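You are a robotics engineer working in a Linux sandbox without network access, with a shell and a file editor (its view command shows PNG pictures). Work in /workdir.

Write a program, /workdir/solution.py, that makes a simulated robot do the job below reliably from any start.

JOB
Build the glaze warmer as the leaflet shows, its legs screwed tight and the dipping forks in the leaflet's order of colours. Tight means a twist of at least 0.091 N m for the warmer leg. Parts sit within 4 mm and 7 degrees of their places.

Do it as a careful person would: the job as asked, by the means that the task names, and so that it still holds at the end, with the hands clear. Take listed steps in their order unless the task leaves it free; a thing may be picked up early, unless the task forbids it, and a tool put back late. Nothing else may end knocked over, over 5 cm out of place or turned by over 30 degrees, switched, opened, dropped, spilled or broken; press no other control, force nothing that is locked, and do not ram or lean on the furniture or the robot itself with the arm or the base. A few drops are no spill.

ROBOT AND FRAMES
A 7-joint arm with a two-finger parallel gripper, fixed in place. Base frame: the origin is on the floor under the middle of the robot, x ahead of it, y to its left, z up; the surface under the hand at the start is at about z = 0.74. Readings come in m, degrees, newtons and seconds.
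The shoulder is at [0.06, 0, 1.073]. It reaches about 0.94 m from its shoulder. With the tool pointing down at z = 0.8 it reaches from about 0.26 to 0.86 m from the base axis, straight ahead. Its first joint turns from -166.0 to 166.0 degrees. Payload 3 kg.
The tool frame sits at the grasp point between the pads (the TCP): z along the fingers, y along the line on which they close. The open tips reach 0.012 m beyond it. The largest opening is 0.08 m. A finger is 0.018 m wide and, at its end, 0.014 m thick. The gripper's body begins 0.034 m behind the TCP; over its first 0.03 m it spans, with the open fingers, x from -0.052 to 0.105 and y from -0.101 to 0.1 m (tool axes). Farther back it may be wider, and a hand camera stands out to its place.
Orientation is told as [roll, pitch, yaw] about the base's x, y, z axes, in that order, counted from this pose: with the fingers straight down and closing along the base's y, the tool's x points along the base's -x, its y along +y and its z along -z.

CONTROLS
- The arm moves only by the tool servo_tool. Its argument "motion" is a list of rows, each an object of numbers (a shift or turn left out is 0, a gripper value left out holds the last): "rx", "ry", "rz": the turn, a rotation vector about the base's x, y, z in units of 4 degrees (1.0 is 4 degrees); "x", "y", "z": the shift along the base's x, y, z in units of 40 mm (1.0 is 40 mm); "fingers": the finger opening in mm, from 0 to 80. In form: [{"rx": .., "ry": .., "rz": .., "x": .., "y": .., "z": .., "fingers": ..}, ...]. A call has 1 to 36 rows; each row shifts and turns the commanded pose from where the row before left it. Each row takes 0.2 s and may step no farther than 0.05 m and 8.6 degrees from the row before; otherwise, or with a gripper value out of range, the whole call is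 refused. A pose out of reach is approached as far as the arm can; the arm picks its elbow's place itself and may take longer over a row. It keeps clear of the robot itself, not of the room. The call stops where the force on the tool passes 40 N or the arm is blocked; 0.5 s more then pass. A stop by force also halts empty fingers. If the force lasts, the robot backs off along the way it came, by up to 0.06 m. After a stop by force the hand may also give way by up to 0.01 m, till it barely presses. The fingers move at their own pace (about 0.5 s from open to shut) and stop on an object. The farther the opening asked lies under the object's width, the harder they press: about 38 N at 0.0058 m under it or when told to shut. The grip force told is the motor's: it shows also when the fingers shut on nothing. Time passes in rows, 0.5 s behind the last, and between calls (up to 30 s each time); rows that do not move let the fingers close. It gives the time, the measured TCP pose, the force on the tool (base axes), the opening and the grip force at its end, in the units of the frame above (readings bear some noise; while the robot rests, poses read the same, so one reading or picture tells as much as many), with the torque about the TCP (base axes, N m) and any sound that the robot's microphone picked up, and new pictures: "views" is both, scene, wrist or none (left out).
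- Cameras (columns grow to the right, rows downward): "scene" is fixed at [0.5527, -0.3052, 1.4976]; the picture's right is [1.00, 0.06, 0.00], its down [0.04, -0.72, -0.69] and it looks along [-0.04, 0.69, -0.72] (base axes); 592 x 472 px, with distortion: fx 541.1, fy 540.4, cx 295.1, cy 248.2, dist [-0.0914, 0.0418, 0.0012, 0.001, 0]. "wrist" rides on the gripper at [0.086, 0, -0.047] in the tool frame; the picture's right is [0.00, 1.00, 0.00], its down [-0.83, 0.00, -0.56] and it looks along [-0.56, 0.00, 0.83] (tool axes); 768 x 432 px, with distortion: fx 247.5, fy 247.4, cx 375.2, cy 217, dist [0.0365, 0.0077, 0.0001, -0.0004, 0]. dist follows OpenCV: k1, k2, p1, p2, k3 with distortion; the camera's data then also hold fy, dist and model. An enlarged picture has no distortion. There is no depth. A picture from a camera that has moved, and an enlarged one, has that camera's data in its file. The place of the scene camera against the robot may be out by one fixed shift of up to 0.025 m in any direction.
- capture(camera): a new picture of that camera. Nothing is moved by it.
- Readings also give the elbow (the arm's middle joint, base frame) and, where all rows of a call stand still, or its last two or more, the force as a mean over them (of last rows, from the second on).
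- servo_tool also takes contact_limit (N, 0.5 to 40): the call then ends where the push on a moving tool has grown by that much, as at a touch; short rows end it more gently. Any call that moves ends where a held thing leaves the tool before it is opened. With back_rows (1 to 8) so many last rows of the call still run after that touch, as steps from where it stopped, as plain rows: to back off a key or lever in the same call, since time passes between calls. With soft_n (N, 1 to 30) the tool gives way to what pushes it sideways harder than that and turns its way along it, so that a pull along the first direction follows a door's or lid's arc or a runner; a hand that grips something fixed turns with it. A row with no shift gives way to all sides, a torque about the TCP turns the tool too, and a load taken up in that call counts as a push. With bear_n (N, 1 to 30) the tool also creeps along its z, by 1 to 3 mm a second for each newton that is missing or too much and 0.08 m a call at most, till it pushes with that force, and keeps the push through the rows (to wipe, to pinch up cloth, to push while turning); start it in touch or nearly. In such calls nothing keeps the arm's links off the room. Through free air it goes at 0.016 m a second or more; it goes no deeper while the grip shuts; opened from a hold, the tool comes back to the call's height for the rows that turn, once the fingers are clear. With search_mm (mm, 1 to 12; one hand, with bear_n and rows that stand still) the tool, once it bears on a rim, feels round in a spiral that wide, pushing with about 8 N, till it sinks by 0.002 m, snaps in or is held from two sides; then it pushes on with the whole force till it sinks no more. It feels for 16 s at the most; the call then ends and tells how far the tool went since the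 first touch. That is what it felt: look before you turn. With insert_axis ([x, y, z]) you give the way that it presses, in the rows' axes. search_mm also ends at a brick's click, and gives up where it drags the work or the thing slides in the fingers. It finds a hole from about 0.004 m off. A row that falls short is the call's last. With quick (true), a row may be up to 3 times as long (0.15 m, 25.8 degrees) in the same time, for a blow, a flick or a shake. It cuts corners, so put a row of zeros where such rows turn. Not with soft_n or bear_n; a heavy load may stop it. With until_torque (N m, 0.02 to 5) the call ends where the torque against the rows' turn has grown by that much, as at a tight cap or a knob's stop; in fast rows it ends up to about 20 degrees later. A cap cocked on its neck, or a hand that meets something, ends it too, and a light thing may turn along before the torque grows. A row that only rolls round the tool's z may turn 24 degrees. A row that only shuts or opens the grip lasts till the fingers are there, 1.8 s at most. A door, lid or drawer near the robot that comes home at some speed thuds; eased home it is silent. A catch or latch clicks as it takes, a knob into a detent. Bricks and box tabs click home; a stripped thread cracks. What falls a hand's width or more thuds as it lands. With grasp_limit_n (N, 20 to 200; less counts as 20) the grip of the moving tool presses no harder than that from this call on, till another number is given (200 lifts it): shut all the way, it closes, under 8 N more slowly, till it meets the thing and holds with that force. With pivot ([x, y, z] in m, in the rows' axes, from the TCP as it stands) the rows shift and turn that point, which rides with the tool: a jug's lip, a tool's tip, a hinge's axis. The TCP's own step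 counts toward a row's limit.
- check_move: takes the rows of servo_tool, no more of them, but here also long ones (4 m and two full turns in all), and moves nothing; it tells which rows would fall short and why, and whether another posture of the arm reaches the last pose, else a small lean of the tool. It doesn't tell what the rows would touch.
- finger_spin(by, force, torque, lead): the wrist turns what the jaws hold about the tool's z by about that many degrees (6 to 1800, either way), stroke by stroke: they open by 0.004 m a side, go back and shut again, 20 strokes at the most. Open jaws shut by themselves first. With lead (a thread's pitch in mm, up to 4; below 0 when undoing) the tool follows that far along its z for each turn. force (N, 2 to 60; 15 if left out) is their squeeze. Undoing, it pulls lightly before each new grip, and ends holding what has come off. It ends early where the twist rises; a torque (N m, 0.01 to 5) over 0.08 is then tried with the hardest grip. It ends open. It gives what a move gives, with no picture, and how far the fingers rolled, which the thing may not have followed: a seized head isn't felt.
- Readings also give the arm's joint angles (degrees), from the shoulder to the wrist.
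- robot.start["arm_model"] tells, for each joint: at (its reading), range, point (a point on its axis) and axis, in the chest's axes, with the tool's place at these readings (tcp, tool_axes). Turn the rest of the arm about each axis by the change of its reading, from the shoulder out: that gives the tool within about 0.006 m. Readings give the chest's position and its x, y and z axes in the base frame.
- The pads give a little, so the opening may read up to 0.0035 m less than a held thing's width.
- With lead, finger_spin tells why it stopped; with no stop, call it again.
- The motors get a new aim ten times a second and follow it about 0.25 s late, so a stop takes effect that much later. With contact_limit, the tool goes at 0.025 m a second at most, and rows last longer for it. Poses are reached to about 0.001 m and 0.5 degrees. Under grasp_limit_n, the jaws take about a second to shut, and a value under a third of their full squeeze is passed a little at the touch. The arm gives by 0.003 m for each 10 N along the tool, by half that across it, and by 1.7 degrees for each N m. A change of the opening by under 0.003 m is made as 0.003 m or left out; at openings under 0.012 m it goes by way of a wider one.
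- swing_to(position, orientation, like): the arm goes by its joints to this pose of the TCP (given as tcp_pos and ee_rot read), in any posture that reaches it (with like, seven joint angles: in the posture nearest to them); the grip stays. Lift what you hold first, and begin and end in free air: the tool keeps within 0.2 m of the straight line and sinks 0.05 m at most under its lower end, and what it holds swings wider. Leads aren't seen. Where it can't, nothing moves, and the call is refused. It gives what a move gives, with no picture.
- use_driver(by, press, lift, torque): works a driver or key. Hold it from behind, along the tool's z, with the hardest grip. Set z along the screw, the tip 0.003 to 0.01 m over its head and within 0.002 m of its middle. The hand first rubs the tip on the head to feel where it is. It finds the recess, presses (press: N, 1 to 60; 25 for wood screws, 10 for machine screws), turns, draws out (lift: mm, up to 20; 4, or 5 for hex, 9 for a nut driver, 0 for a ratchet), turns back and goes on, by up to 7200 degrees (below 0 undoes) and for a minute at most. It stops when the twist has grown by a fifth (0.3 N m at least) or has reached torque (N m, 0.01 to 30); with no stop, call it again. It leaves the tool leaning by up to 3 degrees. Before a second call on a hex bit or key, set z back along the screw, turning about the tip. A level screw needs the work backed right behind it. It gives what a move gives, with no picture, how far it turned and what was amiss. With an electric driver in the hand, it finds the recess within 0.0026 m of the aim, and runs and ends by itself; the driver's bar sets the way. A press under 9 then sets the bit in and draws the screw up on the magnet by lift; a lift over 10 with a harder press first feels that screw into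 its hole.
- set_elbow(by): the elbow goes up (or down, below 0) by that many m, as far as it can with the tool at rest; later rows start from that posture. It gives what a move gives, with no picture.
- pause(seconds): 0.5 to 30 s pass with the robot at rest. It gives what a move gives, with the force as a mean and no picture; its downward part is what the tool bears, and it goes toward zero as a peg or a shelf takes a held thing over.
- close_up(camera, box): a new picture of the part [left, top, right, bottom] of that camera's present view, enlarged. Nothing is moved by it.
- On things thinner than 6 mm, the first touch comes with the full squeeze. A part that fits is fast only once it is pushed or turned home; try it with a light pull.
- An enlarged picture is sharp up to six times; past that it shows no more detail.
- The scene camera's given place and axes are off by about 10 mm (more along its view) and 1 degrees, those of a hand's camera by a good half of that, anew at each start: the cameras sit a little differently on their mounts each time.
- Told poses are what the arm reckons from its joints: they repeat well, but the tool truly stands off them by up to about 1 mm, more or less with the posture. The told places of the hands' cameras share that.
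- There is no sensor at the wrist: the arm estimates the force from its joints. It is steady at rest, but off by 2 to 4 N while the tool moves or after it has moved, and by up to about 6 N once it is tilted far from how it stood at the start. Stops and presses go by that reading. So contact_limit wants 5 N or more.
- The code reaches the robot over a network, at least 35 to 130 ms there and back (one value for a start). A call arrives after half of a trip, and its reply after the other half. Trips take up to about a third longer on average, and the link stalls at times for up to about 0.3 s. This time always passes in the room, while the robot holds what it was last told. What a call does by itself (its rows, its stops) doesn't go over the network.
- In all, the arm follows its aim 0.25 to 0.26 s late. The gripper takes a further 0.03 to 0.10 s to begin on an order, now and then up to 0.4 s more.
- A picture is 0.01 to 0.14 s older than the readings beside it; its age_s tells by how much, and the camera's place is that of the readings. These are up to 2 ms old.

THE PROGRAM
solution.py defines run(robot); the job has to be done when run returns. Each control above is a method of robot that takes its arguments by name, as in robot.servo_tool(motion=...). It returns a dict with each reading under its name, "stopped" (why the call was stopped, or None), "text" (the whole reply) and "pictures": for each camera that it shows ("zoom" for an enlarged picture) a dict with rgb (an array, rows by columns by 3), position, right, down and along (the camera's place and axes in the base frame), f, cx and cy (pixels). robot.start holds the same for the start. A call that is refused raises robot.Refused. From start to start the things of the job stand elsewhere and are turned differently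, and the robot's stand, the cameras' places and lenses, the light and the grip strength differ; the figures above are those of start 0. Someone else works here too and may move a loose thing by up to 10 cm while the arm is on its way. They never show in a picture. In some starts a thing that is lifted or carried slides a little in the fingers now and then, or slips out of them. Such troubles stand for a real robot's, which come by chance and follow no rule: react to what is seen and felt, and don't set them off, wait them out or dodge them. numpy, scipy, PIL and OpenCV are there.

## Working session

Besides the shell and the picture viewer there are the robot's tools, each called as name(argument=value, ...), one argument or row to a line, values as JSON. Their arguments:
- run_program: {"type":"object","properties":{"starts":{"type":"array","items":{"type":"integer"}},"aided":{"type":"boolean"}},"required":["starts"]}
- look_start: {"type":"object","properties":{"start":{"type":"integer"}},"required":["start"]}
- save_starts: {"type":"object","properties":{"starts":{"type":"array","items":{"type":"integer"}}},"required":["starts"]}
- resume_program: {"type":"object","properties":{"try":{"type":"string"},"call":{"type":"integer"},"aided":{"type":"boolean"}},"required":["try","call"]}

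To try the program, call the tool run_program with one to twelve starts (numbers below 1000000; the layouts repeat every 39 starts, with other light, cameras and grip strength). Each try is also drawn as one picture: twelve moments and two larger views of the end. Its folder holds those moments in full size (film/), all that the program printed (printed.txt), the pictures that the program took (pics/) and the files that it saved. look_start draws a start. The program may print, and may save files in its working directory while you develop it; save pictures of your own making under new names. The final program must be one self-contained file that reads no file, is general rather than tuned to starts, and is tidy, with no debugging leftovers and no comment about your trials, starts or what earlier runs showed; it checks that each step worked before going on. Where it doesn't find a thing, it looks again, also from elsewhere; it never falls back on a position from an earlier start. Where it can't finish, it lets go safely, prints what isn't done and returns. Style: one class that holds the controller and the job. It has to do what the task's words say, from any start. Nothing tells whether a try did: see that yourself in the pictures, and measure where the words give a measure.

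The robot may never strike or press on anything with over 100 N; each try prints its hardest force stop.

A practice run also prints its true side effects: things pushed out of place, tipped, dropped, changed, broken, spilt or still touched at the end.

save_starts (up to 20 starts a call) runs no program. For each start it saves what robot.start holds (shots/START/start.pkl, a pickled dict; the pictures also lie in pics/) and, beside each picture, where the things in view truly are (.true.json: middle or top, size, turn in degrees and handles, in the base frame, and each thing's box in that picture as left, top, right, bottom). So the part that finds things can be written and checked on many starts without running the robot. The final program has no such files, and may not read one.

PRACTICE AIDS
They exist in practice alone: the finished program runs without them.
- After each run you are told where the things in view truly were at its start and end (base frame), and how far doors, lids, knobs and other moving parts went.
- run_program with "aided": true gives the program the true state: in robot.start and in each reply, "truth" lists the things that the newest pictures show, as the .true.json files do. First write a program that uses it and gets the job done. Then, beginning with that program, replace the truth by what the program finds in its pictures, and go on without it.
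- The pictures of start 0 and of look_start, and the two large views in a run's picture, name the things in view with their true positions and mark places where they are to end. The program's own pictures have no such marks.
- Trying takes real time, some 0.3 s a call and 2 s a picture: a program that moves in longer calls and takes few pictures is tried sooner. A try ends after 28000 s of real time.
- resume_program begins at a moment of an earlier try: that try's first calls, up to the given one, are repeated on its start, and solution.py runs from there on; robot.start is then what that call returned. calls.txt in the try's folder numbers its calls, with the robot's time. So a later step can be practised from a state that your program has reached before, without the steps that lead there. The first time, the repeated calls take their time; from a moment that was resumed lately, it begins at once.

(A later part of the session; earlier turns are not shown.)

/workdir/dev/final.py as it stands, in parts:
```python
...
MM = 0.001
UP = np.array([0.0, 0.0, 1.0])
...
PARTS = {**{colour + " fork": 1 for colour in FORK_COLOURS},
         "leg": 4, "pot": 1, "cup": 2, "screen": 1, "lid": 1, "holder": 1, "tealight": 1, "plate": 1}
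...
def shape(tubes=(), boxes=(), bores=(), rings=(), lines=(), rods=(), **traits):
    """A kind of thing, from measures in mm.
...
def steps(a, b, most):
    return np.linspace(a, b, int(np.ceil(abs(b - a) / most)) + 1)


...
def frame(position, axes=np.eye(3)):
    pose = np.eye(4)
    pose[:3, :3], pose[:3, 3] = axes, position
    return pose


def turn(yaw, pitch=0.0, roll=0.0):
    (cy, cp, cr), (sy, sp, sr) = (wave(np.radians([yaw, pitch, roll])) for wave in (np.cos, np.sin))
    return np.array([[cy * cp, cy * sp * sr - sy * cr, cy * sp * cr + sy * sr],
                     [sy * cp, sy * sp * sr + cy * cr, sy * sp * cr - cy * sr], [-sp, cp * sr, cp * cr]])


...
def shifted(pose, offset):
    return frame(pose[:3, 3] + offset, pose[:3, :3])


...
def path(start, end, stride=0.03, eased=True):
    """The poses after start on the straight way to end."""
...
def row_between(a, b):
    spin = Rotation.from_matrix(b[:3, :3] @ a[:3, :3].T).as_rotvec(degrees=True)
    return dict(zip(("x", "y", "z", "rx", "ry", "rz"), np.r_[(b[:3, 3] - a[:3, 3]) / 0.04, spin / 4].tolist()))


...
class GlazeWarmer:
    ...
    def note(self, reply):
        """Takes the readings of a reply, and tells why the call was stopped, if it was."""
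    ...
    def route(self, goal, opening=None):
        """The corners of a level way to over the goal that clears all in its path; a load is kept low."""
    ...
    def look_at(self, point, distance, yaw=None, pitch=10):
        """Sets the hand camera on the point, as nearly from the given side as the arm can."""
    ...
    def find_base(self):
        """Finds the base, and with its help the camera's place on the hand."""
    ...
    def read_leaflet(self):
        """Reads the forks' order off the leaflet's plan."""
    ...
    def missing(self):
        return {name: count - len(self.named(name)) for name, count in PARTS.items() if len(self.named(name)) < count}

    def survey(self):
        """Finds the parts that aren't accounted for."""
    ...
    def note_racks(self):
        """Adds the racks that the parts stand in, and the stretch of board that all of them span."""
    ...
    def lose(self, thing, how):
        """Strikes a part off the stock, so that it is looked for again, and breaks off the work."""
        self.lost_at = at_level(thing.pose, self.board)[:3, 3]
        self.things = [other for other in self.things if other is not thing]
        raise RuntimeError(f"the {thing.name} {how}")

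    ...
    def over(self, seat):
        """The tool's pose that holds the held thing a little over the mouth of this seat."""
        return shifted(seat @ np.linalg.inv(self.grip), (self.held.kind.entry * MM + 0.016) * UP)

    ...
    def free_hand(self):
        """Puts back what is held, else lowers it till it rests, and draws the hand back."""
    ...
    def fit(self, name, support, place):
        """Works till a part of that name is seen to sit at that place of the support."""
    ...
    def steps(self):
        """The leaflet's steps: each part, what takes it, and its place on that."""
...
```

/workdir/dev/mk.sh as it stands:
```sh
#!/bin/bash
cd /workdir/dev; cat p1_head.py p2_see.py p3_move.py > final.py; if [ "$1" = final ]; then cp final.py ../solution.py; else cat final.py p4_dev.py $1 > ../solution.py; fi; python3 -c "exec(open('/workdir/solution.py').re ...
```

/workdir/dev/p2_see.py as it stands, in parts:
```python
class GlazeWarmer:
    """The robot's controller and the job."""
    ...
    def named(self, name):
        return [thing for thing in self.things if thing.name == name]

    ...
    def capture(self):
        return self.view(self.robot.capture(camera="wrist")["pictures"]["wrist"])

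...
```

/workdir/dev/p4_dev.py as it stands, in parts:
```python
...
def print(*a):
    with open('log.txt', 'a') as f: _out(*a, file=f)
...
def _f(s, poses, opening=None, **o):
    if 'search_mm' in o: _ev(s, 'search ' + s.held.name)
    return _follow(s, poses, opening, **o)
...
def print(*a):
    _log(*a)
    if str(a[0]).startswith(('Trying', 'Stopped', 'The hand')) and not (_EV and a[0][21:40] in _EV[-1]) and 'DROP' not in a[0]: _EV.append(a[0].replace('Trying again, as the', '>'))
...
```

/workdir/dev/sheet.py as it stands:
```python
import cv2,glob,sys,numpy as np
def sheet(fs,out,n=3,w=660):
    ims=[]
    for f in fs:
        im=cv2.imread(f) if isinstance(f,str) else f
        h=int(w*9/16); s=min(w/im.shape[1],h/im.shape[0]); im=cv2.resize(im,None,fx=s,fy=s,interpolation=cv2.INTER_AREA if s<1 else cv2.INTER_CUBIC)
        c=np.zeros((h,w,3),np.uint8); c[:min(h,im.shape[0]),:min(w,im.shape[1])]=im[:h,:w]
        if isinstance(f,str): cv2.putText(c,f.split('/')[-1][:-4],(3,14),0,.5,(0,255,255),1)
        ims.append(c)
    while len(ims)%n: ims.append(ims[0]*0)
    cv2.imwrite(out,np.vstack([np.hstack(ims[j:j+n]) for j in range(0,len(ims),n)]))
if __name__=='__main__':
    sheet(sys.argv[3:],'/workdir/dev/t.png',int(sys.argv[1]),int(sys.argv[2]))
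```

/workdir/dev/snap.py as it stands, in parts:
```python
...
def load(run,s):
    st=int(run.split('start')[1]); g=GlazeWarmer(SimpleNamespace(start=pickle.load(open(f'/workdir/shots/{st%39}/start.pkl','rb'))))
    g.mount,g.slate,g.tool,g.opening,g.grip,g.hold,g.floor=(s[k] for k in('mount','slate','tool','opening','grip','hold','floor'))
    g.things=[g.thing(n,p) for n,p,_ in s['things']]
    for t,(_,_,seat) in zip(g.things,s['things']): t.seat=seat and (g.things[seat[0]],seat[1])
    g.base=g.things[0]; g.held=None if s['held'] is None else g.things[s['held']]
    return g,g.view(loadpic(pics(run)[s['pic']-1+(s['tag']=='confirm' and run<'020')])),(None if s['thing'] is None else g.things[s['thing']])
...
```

```bash
cd /workdir; grep -c "passed its limit" runs/02[168]_start*/log.txt runs/03*_start*/log.txt | grep -v ":0"; grep -B3 "passed its limit" runs/02[168]_start*/log.txt runs/03*_start*/log.txt | cut -c1-220; grep -A12 "slipped out" runs/031_start114/log.txt | cut -c1-220 | head -50
```

```text
runs/026_start65/log.txt:1
runs/031_start103/log.txt:1
runs/026_start65/log.txt-  goal [395.11 357.86 831.69]
runs/026_start65/log.txt-   #213 t732 servo_tool 4 {'contact_limit': 7} -> [395.  358.  845.5] [-2.2, 3.4, 134.7] F[3.4, 1.1, -3.3] T[-0.08, 0.8, -0.13] w24.4
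runs/026_start65/log.txt-   #214 t735 servo_tool 11 {'contact_limit': 7} -> [395.5 358.2 831.7] [-2.2, 3.4, 134.6] F[2.3, 0.5, -1.9] T[-0.06, 0.34, 0.09] w24.4 STOP stopped in row 11: the force on the tool changed by as 
runs/026_start65/log.txt:   #215 t736 servo_tool 1 {} -> [394.1 357.1 831.2] [-2.3, 3.4, 134.7] F[2.1, 0.3, -1.7] T[-0.16, 0.35, -0.09] w29.4 STOP stopped in row 1: the force on the tool passed its limit at 40 N (the rea
--
runs/031_start103/log.txt-  goal [376.62 416.73 779.  ]
runs/031_start103/log.txt-   #157 t603 servo_tool 4 {'contact_limit': 7} -> [376. 417. 789.] [0.2, -0.1, 46.1] F[0.9, 0.3, -0.4] T[0.0, 0.18, -0.11] w44.8
runs/031_start103/log.txt-   #158 t606 servo_tool 9 {'contact_limit': 7} -> [377.1 417.3 778.8] [0.0, -0.1, 46.1] F[-0.2, 1.8, 2.3] T[-0.1, 0.06, 0.01] w44.8
runs/031_start103/log.txt:   #159 t606 servo_tool 1 {} -> [376.9 417.4 778.8] [-0.1, 0.0, 45.8] F[-1.0, 0.1, 3.8] T[-0.23, 0.13, -0.03] w51.7 STOP stopped in row 1: the force on the tool passed its limit at 40 N (the rea
!!lid slipped out of the fingers (lift 133 way 182)
Trying again, as the lid slipped out of the fingers.
   #291 t818 servo_tool 1 {} -> [553.7 424.2 910.8] [-0.1, -10.4, 43.2] F[0.3, -1.3, -1.9] T[-0.03, 0.02, 0.03] w8.0
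   #292 t819 servo_tool 2 {} -> [553.5 425.  949.7] [0.0, -10.4, 43.2] F[1.1, -0.5, -2.7] T[0.01, 0.12, -0.1] w8.0
!!track_base from [531.5 422.2 765.4] yaw -46.8 lean 0.0
   #293 t821 servo_tool 4 {} -> [ 553.1  424.3 1059.8] [0.0, -10.4, 43.2] F[-0.7, -1.8, -3.2] T[0.04, -0.11, -0.02] w8.0
   #294 t823 servo_tool 8 {} -> [ 549.5  363.4 1060.6] [-0.2, 19.7, 43.3] F[-1.8, -1.8, -1.4] T[0.08, -0.13, 0.04] w80.0
   #295 close_up {'camera': 'wrist', 'box': [135, 62, 619, 334]}
  settle plate share 1.00 shift [-0.24 -0.27  0.13]
  settle plate share 1.00 shift [-0.01 -0.    0.03]
!!base [531.3 422.  765.4] yaw -46.7 lean 0.0
   #296 t825 servo_tool 6 {} -> [510.6 387.6 989.7] [0.0, 10.3, 40.7] F[-0.9, -0.5, -0.3] T[-0.12, -0.06, 0.08] w80.0
   #297 close_up {'camera': 'wrist', 'box': [198, 102, 556, 303]}
  detect lid []
--
EVENTS #224 search cup | #247 detour pot | #258 pot slid [-1. -2.  4.] [-0. -1. -0.] sh0.85 lift 27 way 93 | #290 lid slipped out of the fingers (lift 133 way 182)
```

```bash
cd /workdir; ls runs/031_start118/ runs/031_start118/pics | head -60; python3 - <<'E'
import pickle,glob,numpy as np
s=set()
for f in glob.glob('shots/*/start.pkl'):
    d=pickle.load(open(f,'rb')); s.add((tuple(np.round(d['chest position'],3)), tuple(np.round(np.ravel(d['chest axes']),2))))
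print(s, len(glob.glob('shots/*/start.pkl')))
E
```

```text
runs/031_start118/:
calls.txt
film
film.png
log.txt
o035_leg.jpg
o065_leg.jpg
o095_leg.jpg
o097_leg.jpg
o127_leg.jpg
o157_holder.jpg
o182_tealight.jpg
o184_tealight.jpg
o199_screen.jpg
o216_plate.jpg
o218_plate.jpg
o235_cup.jpg
o235_slid.jpg
o237_cup.jpg
o253_cup.jpg
o270_pot.jpg
o272_pot.jpg
o287_lid.jpg
o302_blue_fork.jpg
o318_green_fork.jpg
o320_green_fork.jpg
o336_yellow_fork.jpg
o352_pink_fork.jpg
o362_doubt.jpg
o364_doubt.jpg
pics
printed.txt
snaps.pkl
solution.py

runs/031_start118/pics:
000_scene.json
000_scene.png
000_wrist.json
000_wrist.png
002_wrist.json
002_wrist.png
004_zoom.json
004_zoom.png
007_zoom.json
007_zoom.png
010_zoom.json
010_zoom.png
015_zoom.json
015_zoom.png
018_zoom.json
018_zoom.png
022_wrist.json
022_wrist.png
023_zoom.json
023_zoom.png
026_zoom.json
026_zoom.png
029_zoom.json
029_zoom.png
{((np.float64(0.0), np.float64(-0.0), np.float64(1.073)), (np.float64(1.0), np.float64(0.0), np.float64(0.0), np.float64(0.0), np.float64(1.0), np.float64(0.0), np.float64(0.0), np.float64(0.0), np.float64(1.0)))} 39
```

View /workdir/runs/031_start118/film.png

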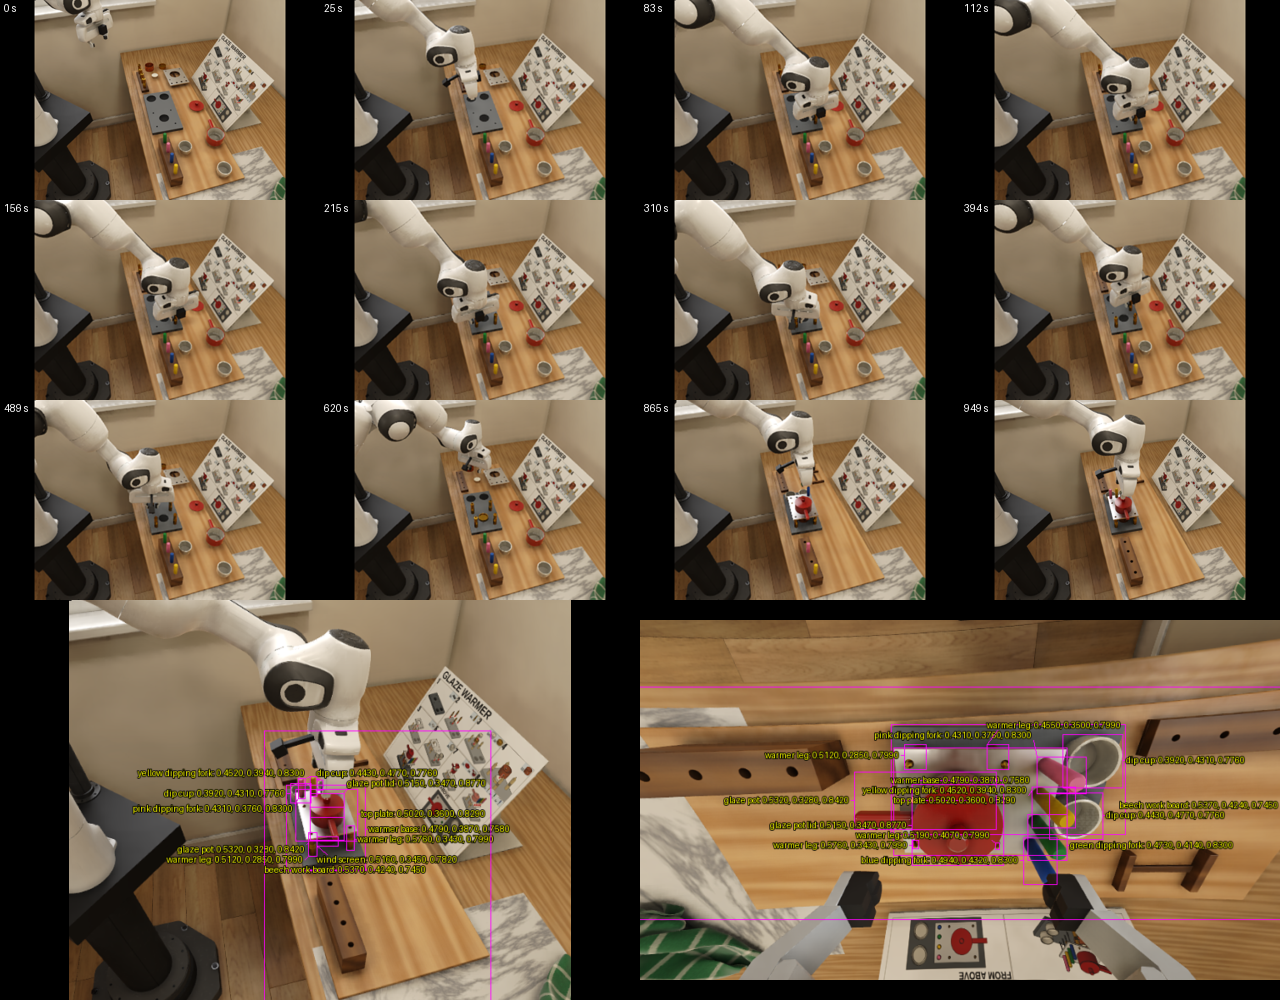

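```bash
cd /workdir; ls pics | head; ls runs/001*/pics runs/002*/pics 2>/dev/null | head -40; ls runs | head -20
```

```text
runs/002_start1/pics:
000_scene.json
000_scene.png
000_wrist.json
000_wrist.png
002_start1
004_start0
005_start0
006_start0
007_start0
008_start0
008_start1
008_start24
008_start3
008_start7
008_start9
009_start0
010_start0
011_start0
012_start0
013_start0
013_start9
014_start0
014_start1
014_start2
```

```bash
cd /workdir; ls -la runs/004_start0/pics runs/005_start0/pics | head -50; python3 - <<'E'
import cv2
a=cv2.imread('/workdir/runs/031_start118/pics/022_wrist.png'); b=cv2.imread('/workdir/runs/031_start118/pics/023_zoom.png')
import numpy as np
a=cv2.rotate(a,cv2.ROTATE_180); b=cv2.rotate(b,cv2.ROTATE_180)
print(a.shape,b.shape)
b=cv2.resize(b,(a.shape[1],int(b.shape[0]*a.shape[1]/b.shape[1])))
cv2.imwrite('/workdir/dev/t.png',np.vstack([a,b]))
E
```

```text
runs/004_start0/pics:
total 4132
drwxr-xr-x 2 agent agent   4096 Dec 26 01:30 .
drwxr-xr-x 4 agent agent   4096 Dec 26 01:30 ..
-rw-r--r-- 1 agent agent    274 Jan  1  1970 000_scene.json
-rw-r--r-- 1 agent agent 456060 Jan  1  1970 000_scene.png
-rw-r--r-- 1 agent agent    275 Jan  1  1970 000_wrist.json
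-rw-r--r-- 1 agent agent 508132 Jan  1  1970 000_wrist.png
-rw-r--r-- 1 agent agent    197 Jan  1  1970 001_zoom.json
-rw-r--r-- 1 agent agent 467773 Jan  1  1970 001_zoom.png
-rw-r--r-- 1 agent agent    200 Jan  1  1970 002_zoom.json
-rw-r--r-- 1 agent agent 473319 Jan  1  1970 002_zoom.png
-rw-r--r-- 1 agent agent    199 Jan  1  1970 003_zoom.json
-rw-r--r-- 1 agent agent 459150 Jan  1  1970 003_zoom.png
-rw-r--r-- 1 agent agent    197 Jan  1  1970 004_zoom.json
-rw-r--r-- 1 agent agent 475592 Jan  1  1970 004_zoom.png
-rw-r--r-- 1 agent agent    199 Jan  1  1970 005_zoom.json
-rw-r--r-- 1 agent agent 470663 Jan  1  1970 005_zoom.png
-rw-r--r-- 1 agent agent    198 Jan  1  1970 006_zoom.json
-rw-r--r-- 1 agent agent 424089 Jan  1  1970 006_zoom.png
-rw-r--r-- 1 agent agent    198 Jan  1  1970 007_zoom.json
-rw-r--r-- 1 agent agent 428388 Jan  1  1970 007_zoom.png

runs/005_start0/pics:
total 7740
drwxr-xr-x 2 agent agent   4096 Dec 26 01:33 .
drwxr-xr-x 4 agent agent   4096 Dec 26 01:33 ..
-rw-r--r-- 1 agent agent    274 Jan  1  1970 000_scene.json
-rw-r--r-- 1 agent agent 456060 Jan  1  1970 000_scene.png
-rw-r--r-- 1 agent agent    275 Jan  1  1970 000_wrist.json
-rw-r--r-- 1 agent agent 508132 Jan  1  1970 000_wrist.png
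-rw-r--r-- 1 agent agent    271 Jan  1  1970 003_wrist.json
-rw-r--r-- 1 agent agent 471866 Jan  1  1970 003_wrist.png
-rw-r--r-- 1 agent agent    194 Jan  1  1970 004_zoom.json
-rw-r--r-- 1 agent agent 438154 Jan  1  1970 004_zoom.png
-rw-r--r-- 1 agent agent    199 Jan  1  1970 007_zoom.json
-rw-r--r-- 1 agent agent 446478 Jan  1  1970 007_zoom.png
-rw-r--r-- 1 agent agent    200 Jan  1  1970 009_zoom.json
-rw-r--r-- 1 agent agent 465747 Jan  1  1970 009_zoom.png
-rw-r--r-- 1 agent agent    200 Jan  1  1970 012_zoom.json
-rw-r--r-- 1 agent agent 463367 Jan  1  1970 012_zoom.png
-rw-r--r-- 1 agent agent    198 Jan  1  1970 014_zoom.json
-rw-r--r-- 1 agent agent 448310 Jan  1  1970 014_zoom.png
-rw-r--r-- 1 agent agent    199 Jan  1  1970 017_zoom.json
-rw-r--r-- 1 agent agent 442983 Jan  1  1970 017_zoom.png
-rw-r--r-- 1 agent agent    199 Jan  1  1970 019_zoom.json
-rw-r--r-- 1 agent agent 440202 Jan  1  1970 019_zoom.png
-rw-r--r-- 1 agent agent    197 Jan  1  1970 022_zoom.json
-rw-r--r-- 1 agent agent 463803 Jan  1  1970 022_zoom.png
-rw-r--r-- 1 agent agent    199 Jan  1  1970 024_zoom.json
(432, 768, 3) (435, 768, 3)
```

View /workdir/dev/t.png

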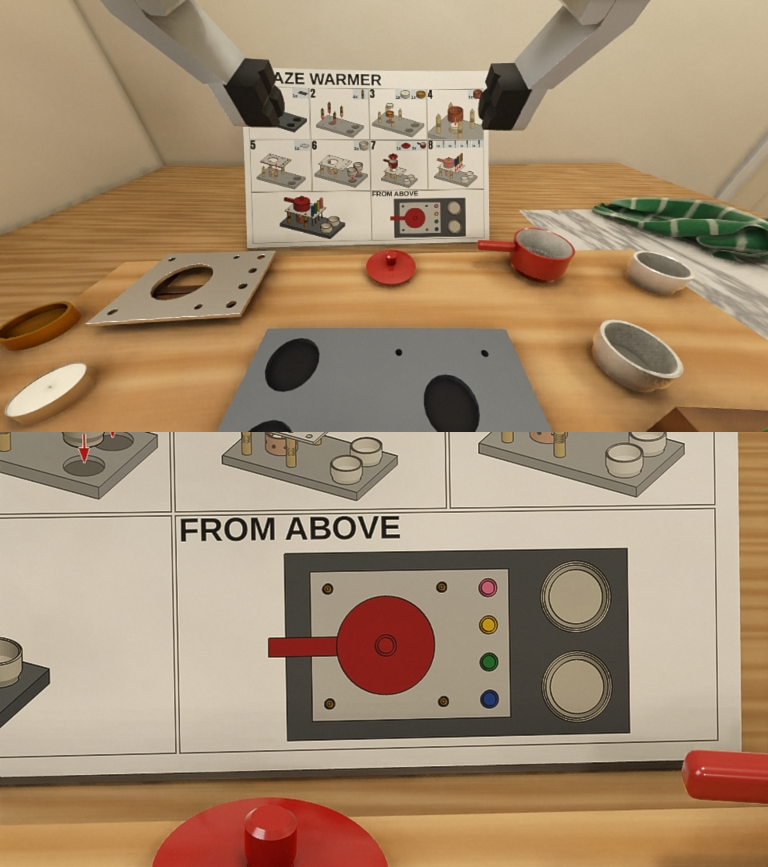

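```bash
cd /workdir; for r in $(ls runs | cut -d_ -f1 | sort -u); do n=$(ls -d runs/${r}_* | wc -l); h=$(grep -l "DROP" runs/${r}_*/solution.py 2>/dev/null | wc -l); echo -n "$r:$n/$h "; done; echo; grep -H "^!!.*slipped out" runs/0{18,19,20,21,26,28,30,31}_*/log.txt | sed 's/runs.//; s/.log.txt:!!/ /; s/slipped out of the fingers//' | awk '{printf "%s; ", $0}'
```

```text
002:1/0 004:1/0 005:1/0 006:1/0 007:1/0 008:6/0 009:1/0 010:1/0 011:1/0 012:1/0 013:2/0 014:4/0 015:3/0 016:12/0 017:1/0 018:1/0 019:1/0 020:4/0 021:12/0 022:4/0 023:2/0 024:3/3 025:6/6 026:12/12 027:10/10 028:12/12 029:12/12 030:12/12 031:12/12 
020_start5 leg  (lift 92 way 1); 020_start9 leg  (lift 26 way 326); 020_start9 leg  (lift 25 way 201); 021_start18 yellow fork  (lift 90 way 0); 021_start20 leg  (lift 22 way 213); 021_start21 holder  (lift 103 way 0); 021_start27 cup  (lift 33 way 71); 026_start62 pot  (lift 109 way 1); 026_start65 blue fork  (lift 88 way 1); 026_start65 pink fork  (lift 90 way 1); 026_start69 holder  (lift 102 way 1); 026_start70 cup  (lift 24 way 1); 026_start70 pink fork  (lift 90 way 1); 030_start100 cup  (lift 62 way 0); 030_start102 cup  (lift 66 way 5); 030_start88 screen  (lift 103 way 0); 030_start93 leg  (lift 23 way 217); 030_start93 leg  (lift 77 way 1); 030_start93 cup  (lift 83 way 1); 030_start96 leg  (lift 22 way 235); 031_start114 lid  (lift 133 way 182); grep: runs/018_*/log.txt: No such file or directory
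grep: runs/019_*/log.txt: No such file or directory
```

```bash
cd /workdir/dev; cat x4.py; echo ------; cat x6.py; echo ------; cat snap.py; echo -----; cat ed.py; echo ----; python3 -c "
import json,glob
f=sorted(glob.glob('/workdir/shots/0/pics/*wrist*true.json'))[0]
d=json.load(open(f)); print(str(d)[:700])"
```

```text
_DROP = lambda t: t.kind.slim
_line_up = GlazeWarmer.line_up
_done = set()
def _lu(self, support, place):
    thing = self.held; key = (thing.name, sum(bool(t.seat) for t in self.things))
    if _DROP(thing) and key not in _done and support is not self.ground:
        _done.add(key); rng = np.random.default_rng(int(abs(self.tool[0,3])*1e6))
        poses = [self.tool]
        for goal in self.route(self.over(support.pose @ place)): poses += path(poses[-1], goal)
        rows = [row_between(a, b) for a, b in zip(poses, poses[1:])]
        k = int(len(rows) * rng.uniform(.15, .9)); rows[k]['fingers'] = min(80, self.opening / MM + 12); rows = rows[:k+2]
        for i in range(0, len(rows), 36): self.note(self.robot.servo_tool(motion=rows[i:i+36]))
        self.held = None; self.lose(thing, 'DROP')
    return _line_up(self, support, place)
GlazeWarmer.line_up = _lu
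------

_DROP = lambda t: 'fork' in t.name
def _build(self):
    try:
        self.find_base(); self.read_leaflet(); self.survey(); self.note_racks()
        for name, support, place in self.steps():
            try: self.fit(name, self.named(support)[0], place)
            except RuntimeError as e:
                print('Stopped', name, e)
                if 'fork' not in name: break
                PARTS[name] = 0; self.free_hand()
    except RuntimeError as e: print('Stopped', e)
    self.free_hand()
GlazeWarmer.build = _build
------
import sys,pickle,glob,time
exec(open('/workdir/dev/final.py').read())
from vis0 import loadpic
from sheet import sheet
from truth import truth
np.set_printoptions(suppress=True,precision=2,linewidth=200)
def snaps(run): return pickle.load(open(f'/workdir/runs/{run}/snaps.pkl','rb'))
def pics(run): return sorted(glob.glob(f'/workdir/runs/{run}/pics/*.png'),key=lambda f:int(f.split('/')[-1].split('_')[0]))[2:]
def load(run,s):
    st=int(run.split('start')[1]); g=GlazeWarmer(SimpleNamespace(start=pickle.load(open(f'/workdir/shots/{st%39}/start.pkl','rb'))))
    g.mount,g.slate,g.tool,g.opening,g.grip,g.hold,g.floor=(s[k] for k in('mount','slate','tool','opening','grip','hold','floor'))
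    g.things=[g.thing(n,p) for n,p,_ in s['things']]
    for t,(_,_,seat) in zip(g.things,s['things']): t.seat=seat and (g.things[seat[0]],seat[1])
    g.base=g.things[0]; g.held=None if s['held'] is None else g.things[s['held']]
    return g,g.view(loadpic(pics(run)[s['pic']-1+(s['tag']=='confirm' and run<'020')])),(None if s['thing'] is None else g.things[s['thing']])
def drawn(g,v,pairs,every=False):
    im=v.rgb[...,::-1].copy()
    for t,p in pairs:
        P=outline(t.kind,p,v.pose[:3,3])[0]
        for u in project(v,P if every else P[g.visible(v,t,p)]): cv2.circle(im,(int(u[0]*16),int(u[1]*16)),16,(0,255,0),-1,cv2.LINE_AA,4)
    return im
-----
import re
class F:
    def __init__(s,p): s.p='/workdir/dev/'+p; s.s=open(s.p).read()
    def __enter__(s): return s
    def __exit__(s,t,*a):
        if t is None: open(s.p,'w').write(s.s)
    def rep(s,a,b,n=1):
        assert s.s.count(a)>=1 and (n==0 or s.s.count(a)==n),(s.s.count(a),a)
        s.s=s.s.replace(a,b)
    def method(s,name,new):
        m=re.search(r'    def '+name+r'\(.*?(?=\n    def |\n    @|\n    # ----|\n\n\ndef |\Z)',s.s,re.S); assert m,name
        s.s=s.s[:m.start()]+(new.strip('\n')+'\n' if new.strip() else '')+s.s[m.end()+(0 if new.strip() else 1):]
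    def func(s,name,new):
        m=re.search(r'^def '+name+r'\(.*?(?=\n\n\n|\Z)',s.s,re.S|re.M); assert m,name
        s.s=s.s[:m.start()]+new.strip('\n')+s.s[m.end():]
----
{'time_s': 0.0, 'things': [{'name': 'warmer base', 'centre': [0.499, 0.315, 0.758], 'size': [0.26, 0.14, 0.016], 'yaw': -45.0, 'tilt': 0, 'foot_top_z': [0.75, 0.766], 'box': [269, 71, 459, 254]}, {'name': 'candle holder', 'centre': [0.382, 0.467, 0.759], 'size': [0.045, 0.045, 0.018], 'yaw': -45.0, 'tilt': 0, 'foot_top_z': [0.75, 0.768], 'box': [456, 72, 500, 116]}, {'name': 'tealight', 'centre': [0.247, 0.596, 0.758], 'size': [0.038, 0.038, 0.016], 'yaw': 162.0, 'tilt': 0, 'foot_top_z': [0.75, 0.766]}, {'name': 'wind screen', 'centre': [0.304, 0.683, 0.766], 'size': [0.054, 0.054, 0.032], 'yaw': 21.0, 'tilt': 0, 'foot_top_z': [0.75, 0.782], 'box': [682, -32, 815, 31]}, {'name': 'top plate',
```

```bash
cd /workdir/dev; mkdir -p bak6; cp p?_*.py bak6/; cat > x7.py <<'E'

_DROP = lambda t: t.name in ('holder', 'tealight', 'screen', 'cup', 'pot', 'lid')
_line_up = GlazeWarmer.line_up
_done = set()
_TRUE = dict(holder='candle holder', tealight='tealight', screen='wind screen', cup='dip cup', pot='glaze pot', lid='glaze pot lid')
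def _lu(self, support, place):
    thing = self.held; key = (thing.name, tuple(np.round(place[:3, 3], 3)))
    if _DROP(thing) and key not in _done and support is not self.ground:
        _done.add(key); rng = np.random.default_rng(int(abs(self.tool[0,3])*1e6))
        poses = [self.tool]
        for goal in self.route(self.over(support.pose @ place)): poses += path(poses[-1], goal)
        k = max(1, int(len(poses) * rng.uniform(-.1, .85))); tip = rng.uniform(-35, 35) * (rng.random() < .6)
        poses = poses[:k+1]
        if tip: poses += path(poses[-1], shifted(poses[-1] @ frame([0, 0, 0], turn(0, tip)), 0.012 * UP))
        rows = [row_between(a, b) for a, b in zip(poses, poses[1:])]
        rows[-1]['fingers'] = min(80, self.opening / MM + 12); rows.append({'x': 0})
        for i in range(0, len(rows), 36): self.note(self.robot.servo_tool(motion=rows[i:i+36]))
        self.held = None; self._tr = thing.name; self.lose(thing, f'DROP{tip:.0f}')
    return _line_up(self, support, place)
GlazeWarmer.line_up = _lu
def _cu(self, low, high, _f=GlazeWarmer.enlarge):
    v = _f(self, low, high)
    if getattr(self, '_tr', None) in self.missing():
        r = self.robot.r.capture(camera='wrist') if False else None
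    return v
_sv = GlazeWarmer.survey
def _survey(self):
    name = getattr(self, '_tr', None); self._tr = None
    if name:
        self.look_at(self.lost_at, 0.45)
        r = self.robot.capture(camera='wrist'); tr = r.get('truth') or []
        tr = tr.get('things', tr) if isinstance(tr, dict) else tr
        print('TRUTH', name, [(t['centre'], t['tilt'], t['yaw']) for t in tr if t['name'] == _TRUE[name]])
    return _sv(self)
GlazeWarmer.survey = _survey
def _build(self):
    try:
        self.find_base(); self.read_leaflet(); self.survey(); self.note_racks()
        for name, support, place in self.steps():
            if 'fork' in name: break
            if support != 'base' and not any(t.seat for t in self.named(support)): continue
            try: self.fit(name, self.named(support)[0], place)
            except RuntimeError as e:
                print('Stopped', name, e)
                for n, c in self.missing().items(): PARTS[n] -= c
                self.lost_at = None; self.free_hand()
    except RuntimeError as e: print('Stopped', e)
    self.free_hand()
GlazeWarmer.build = _build
E
./mk.sh x7.py
```

```text
1682 ../solution.py
```

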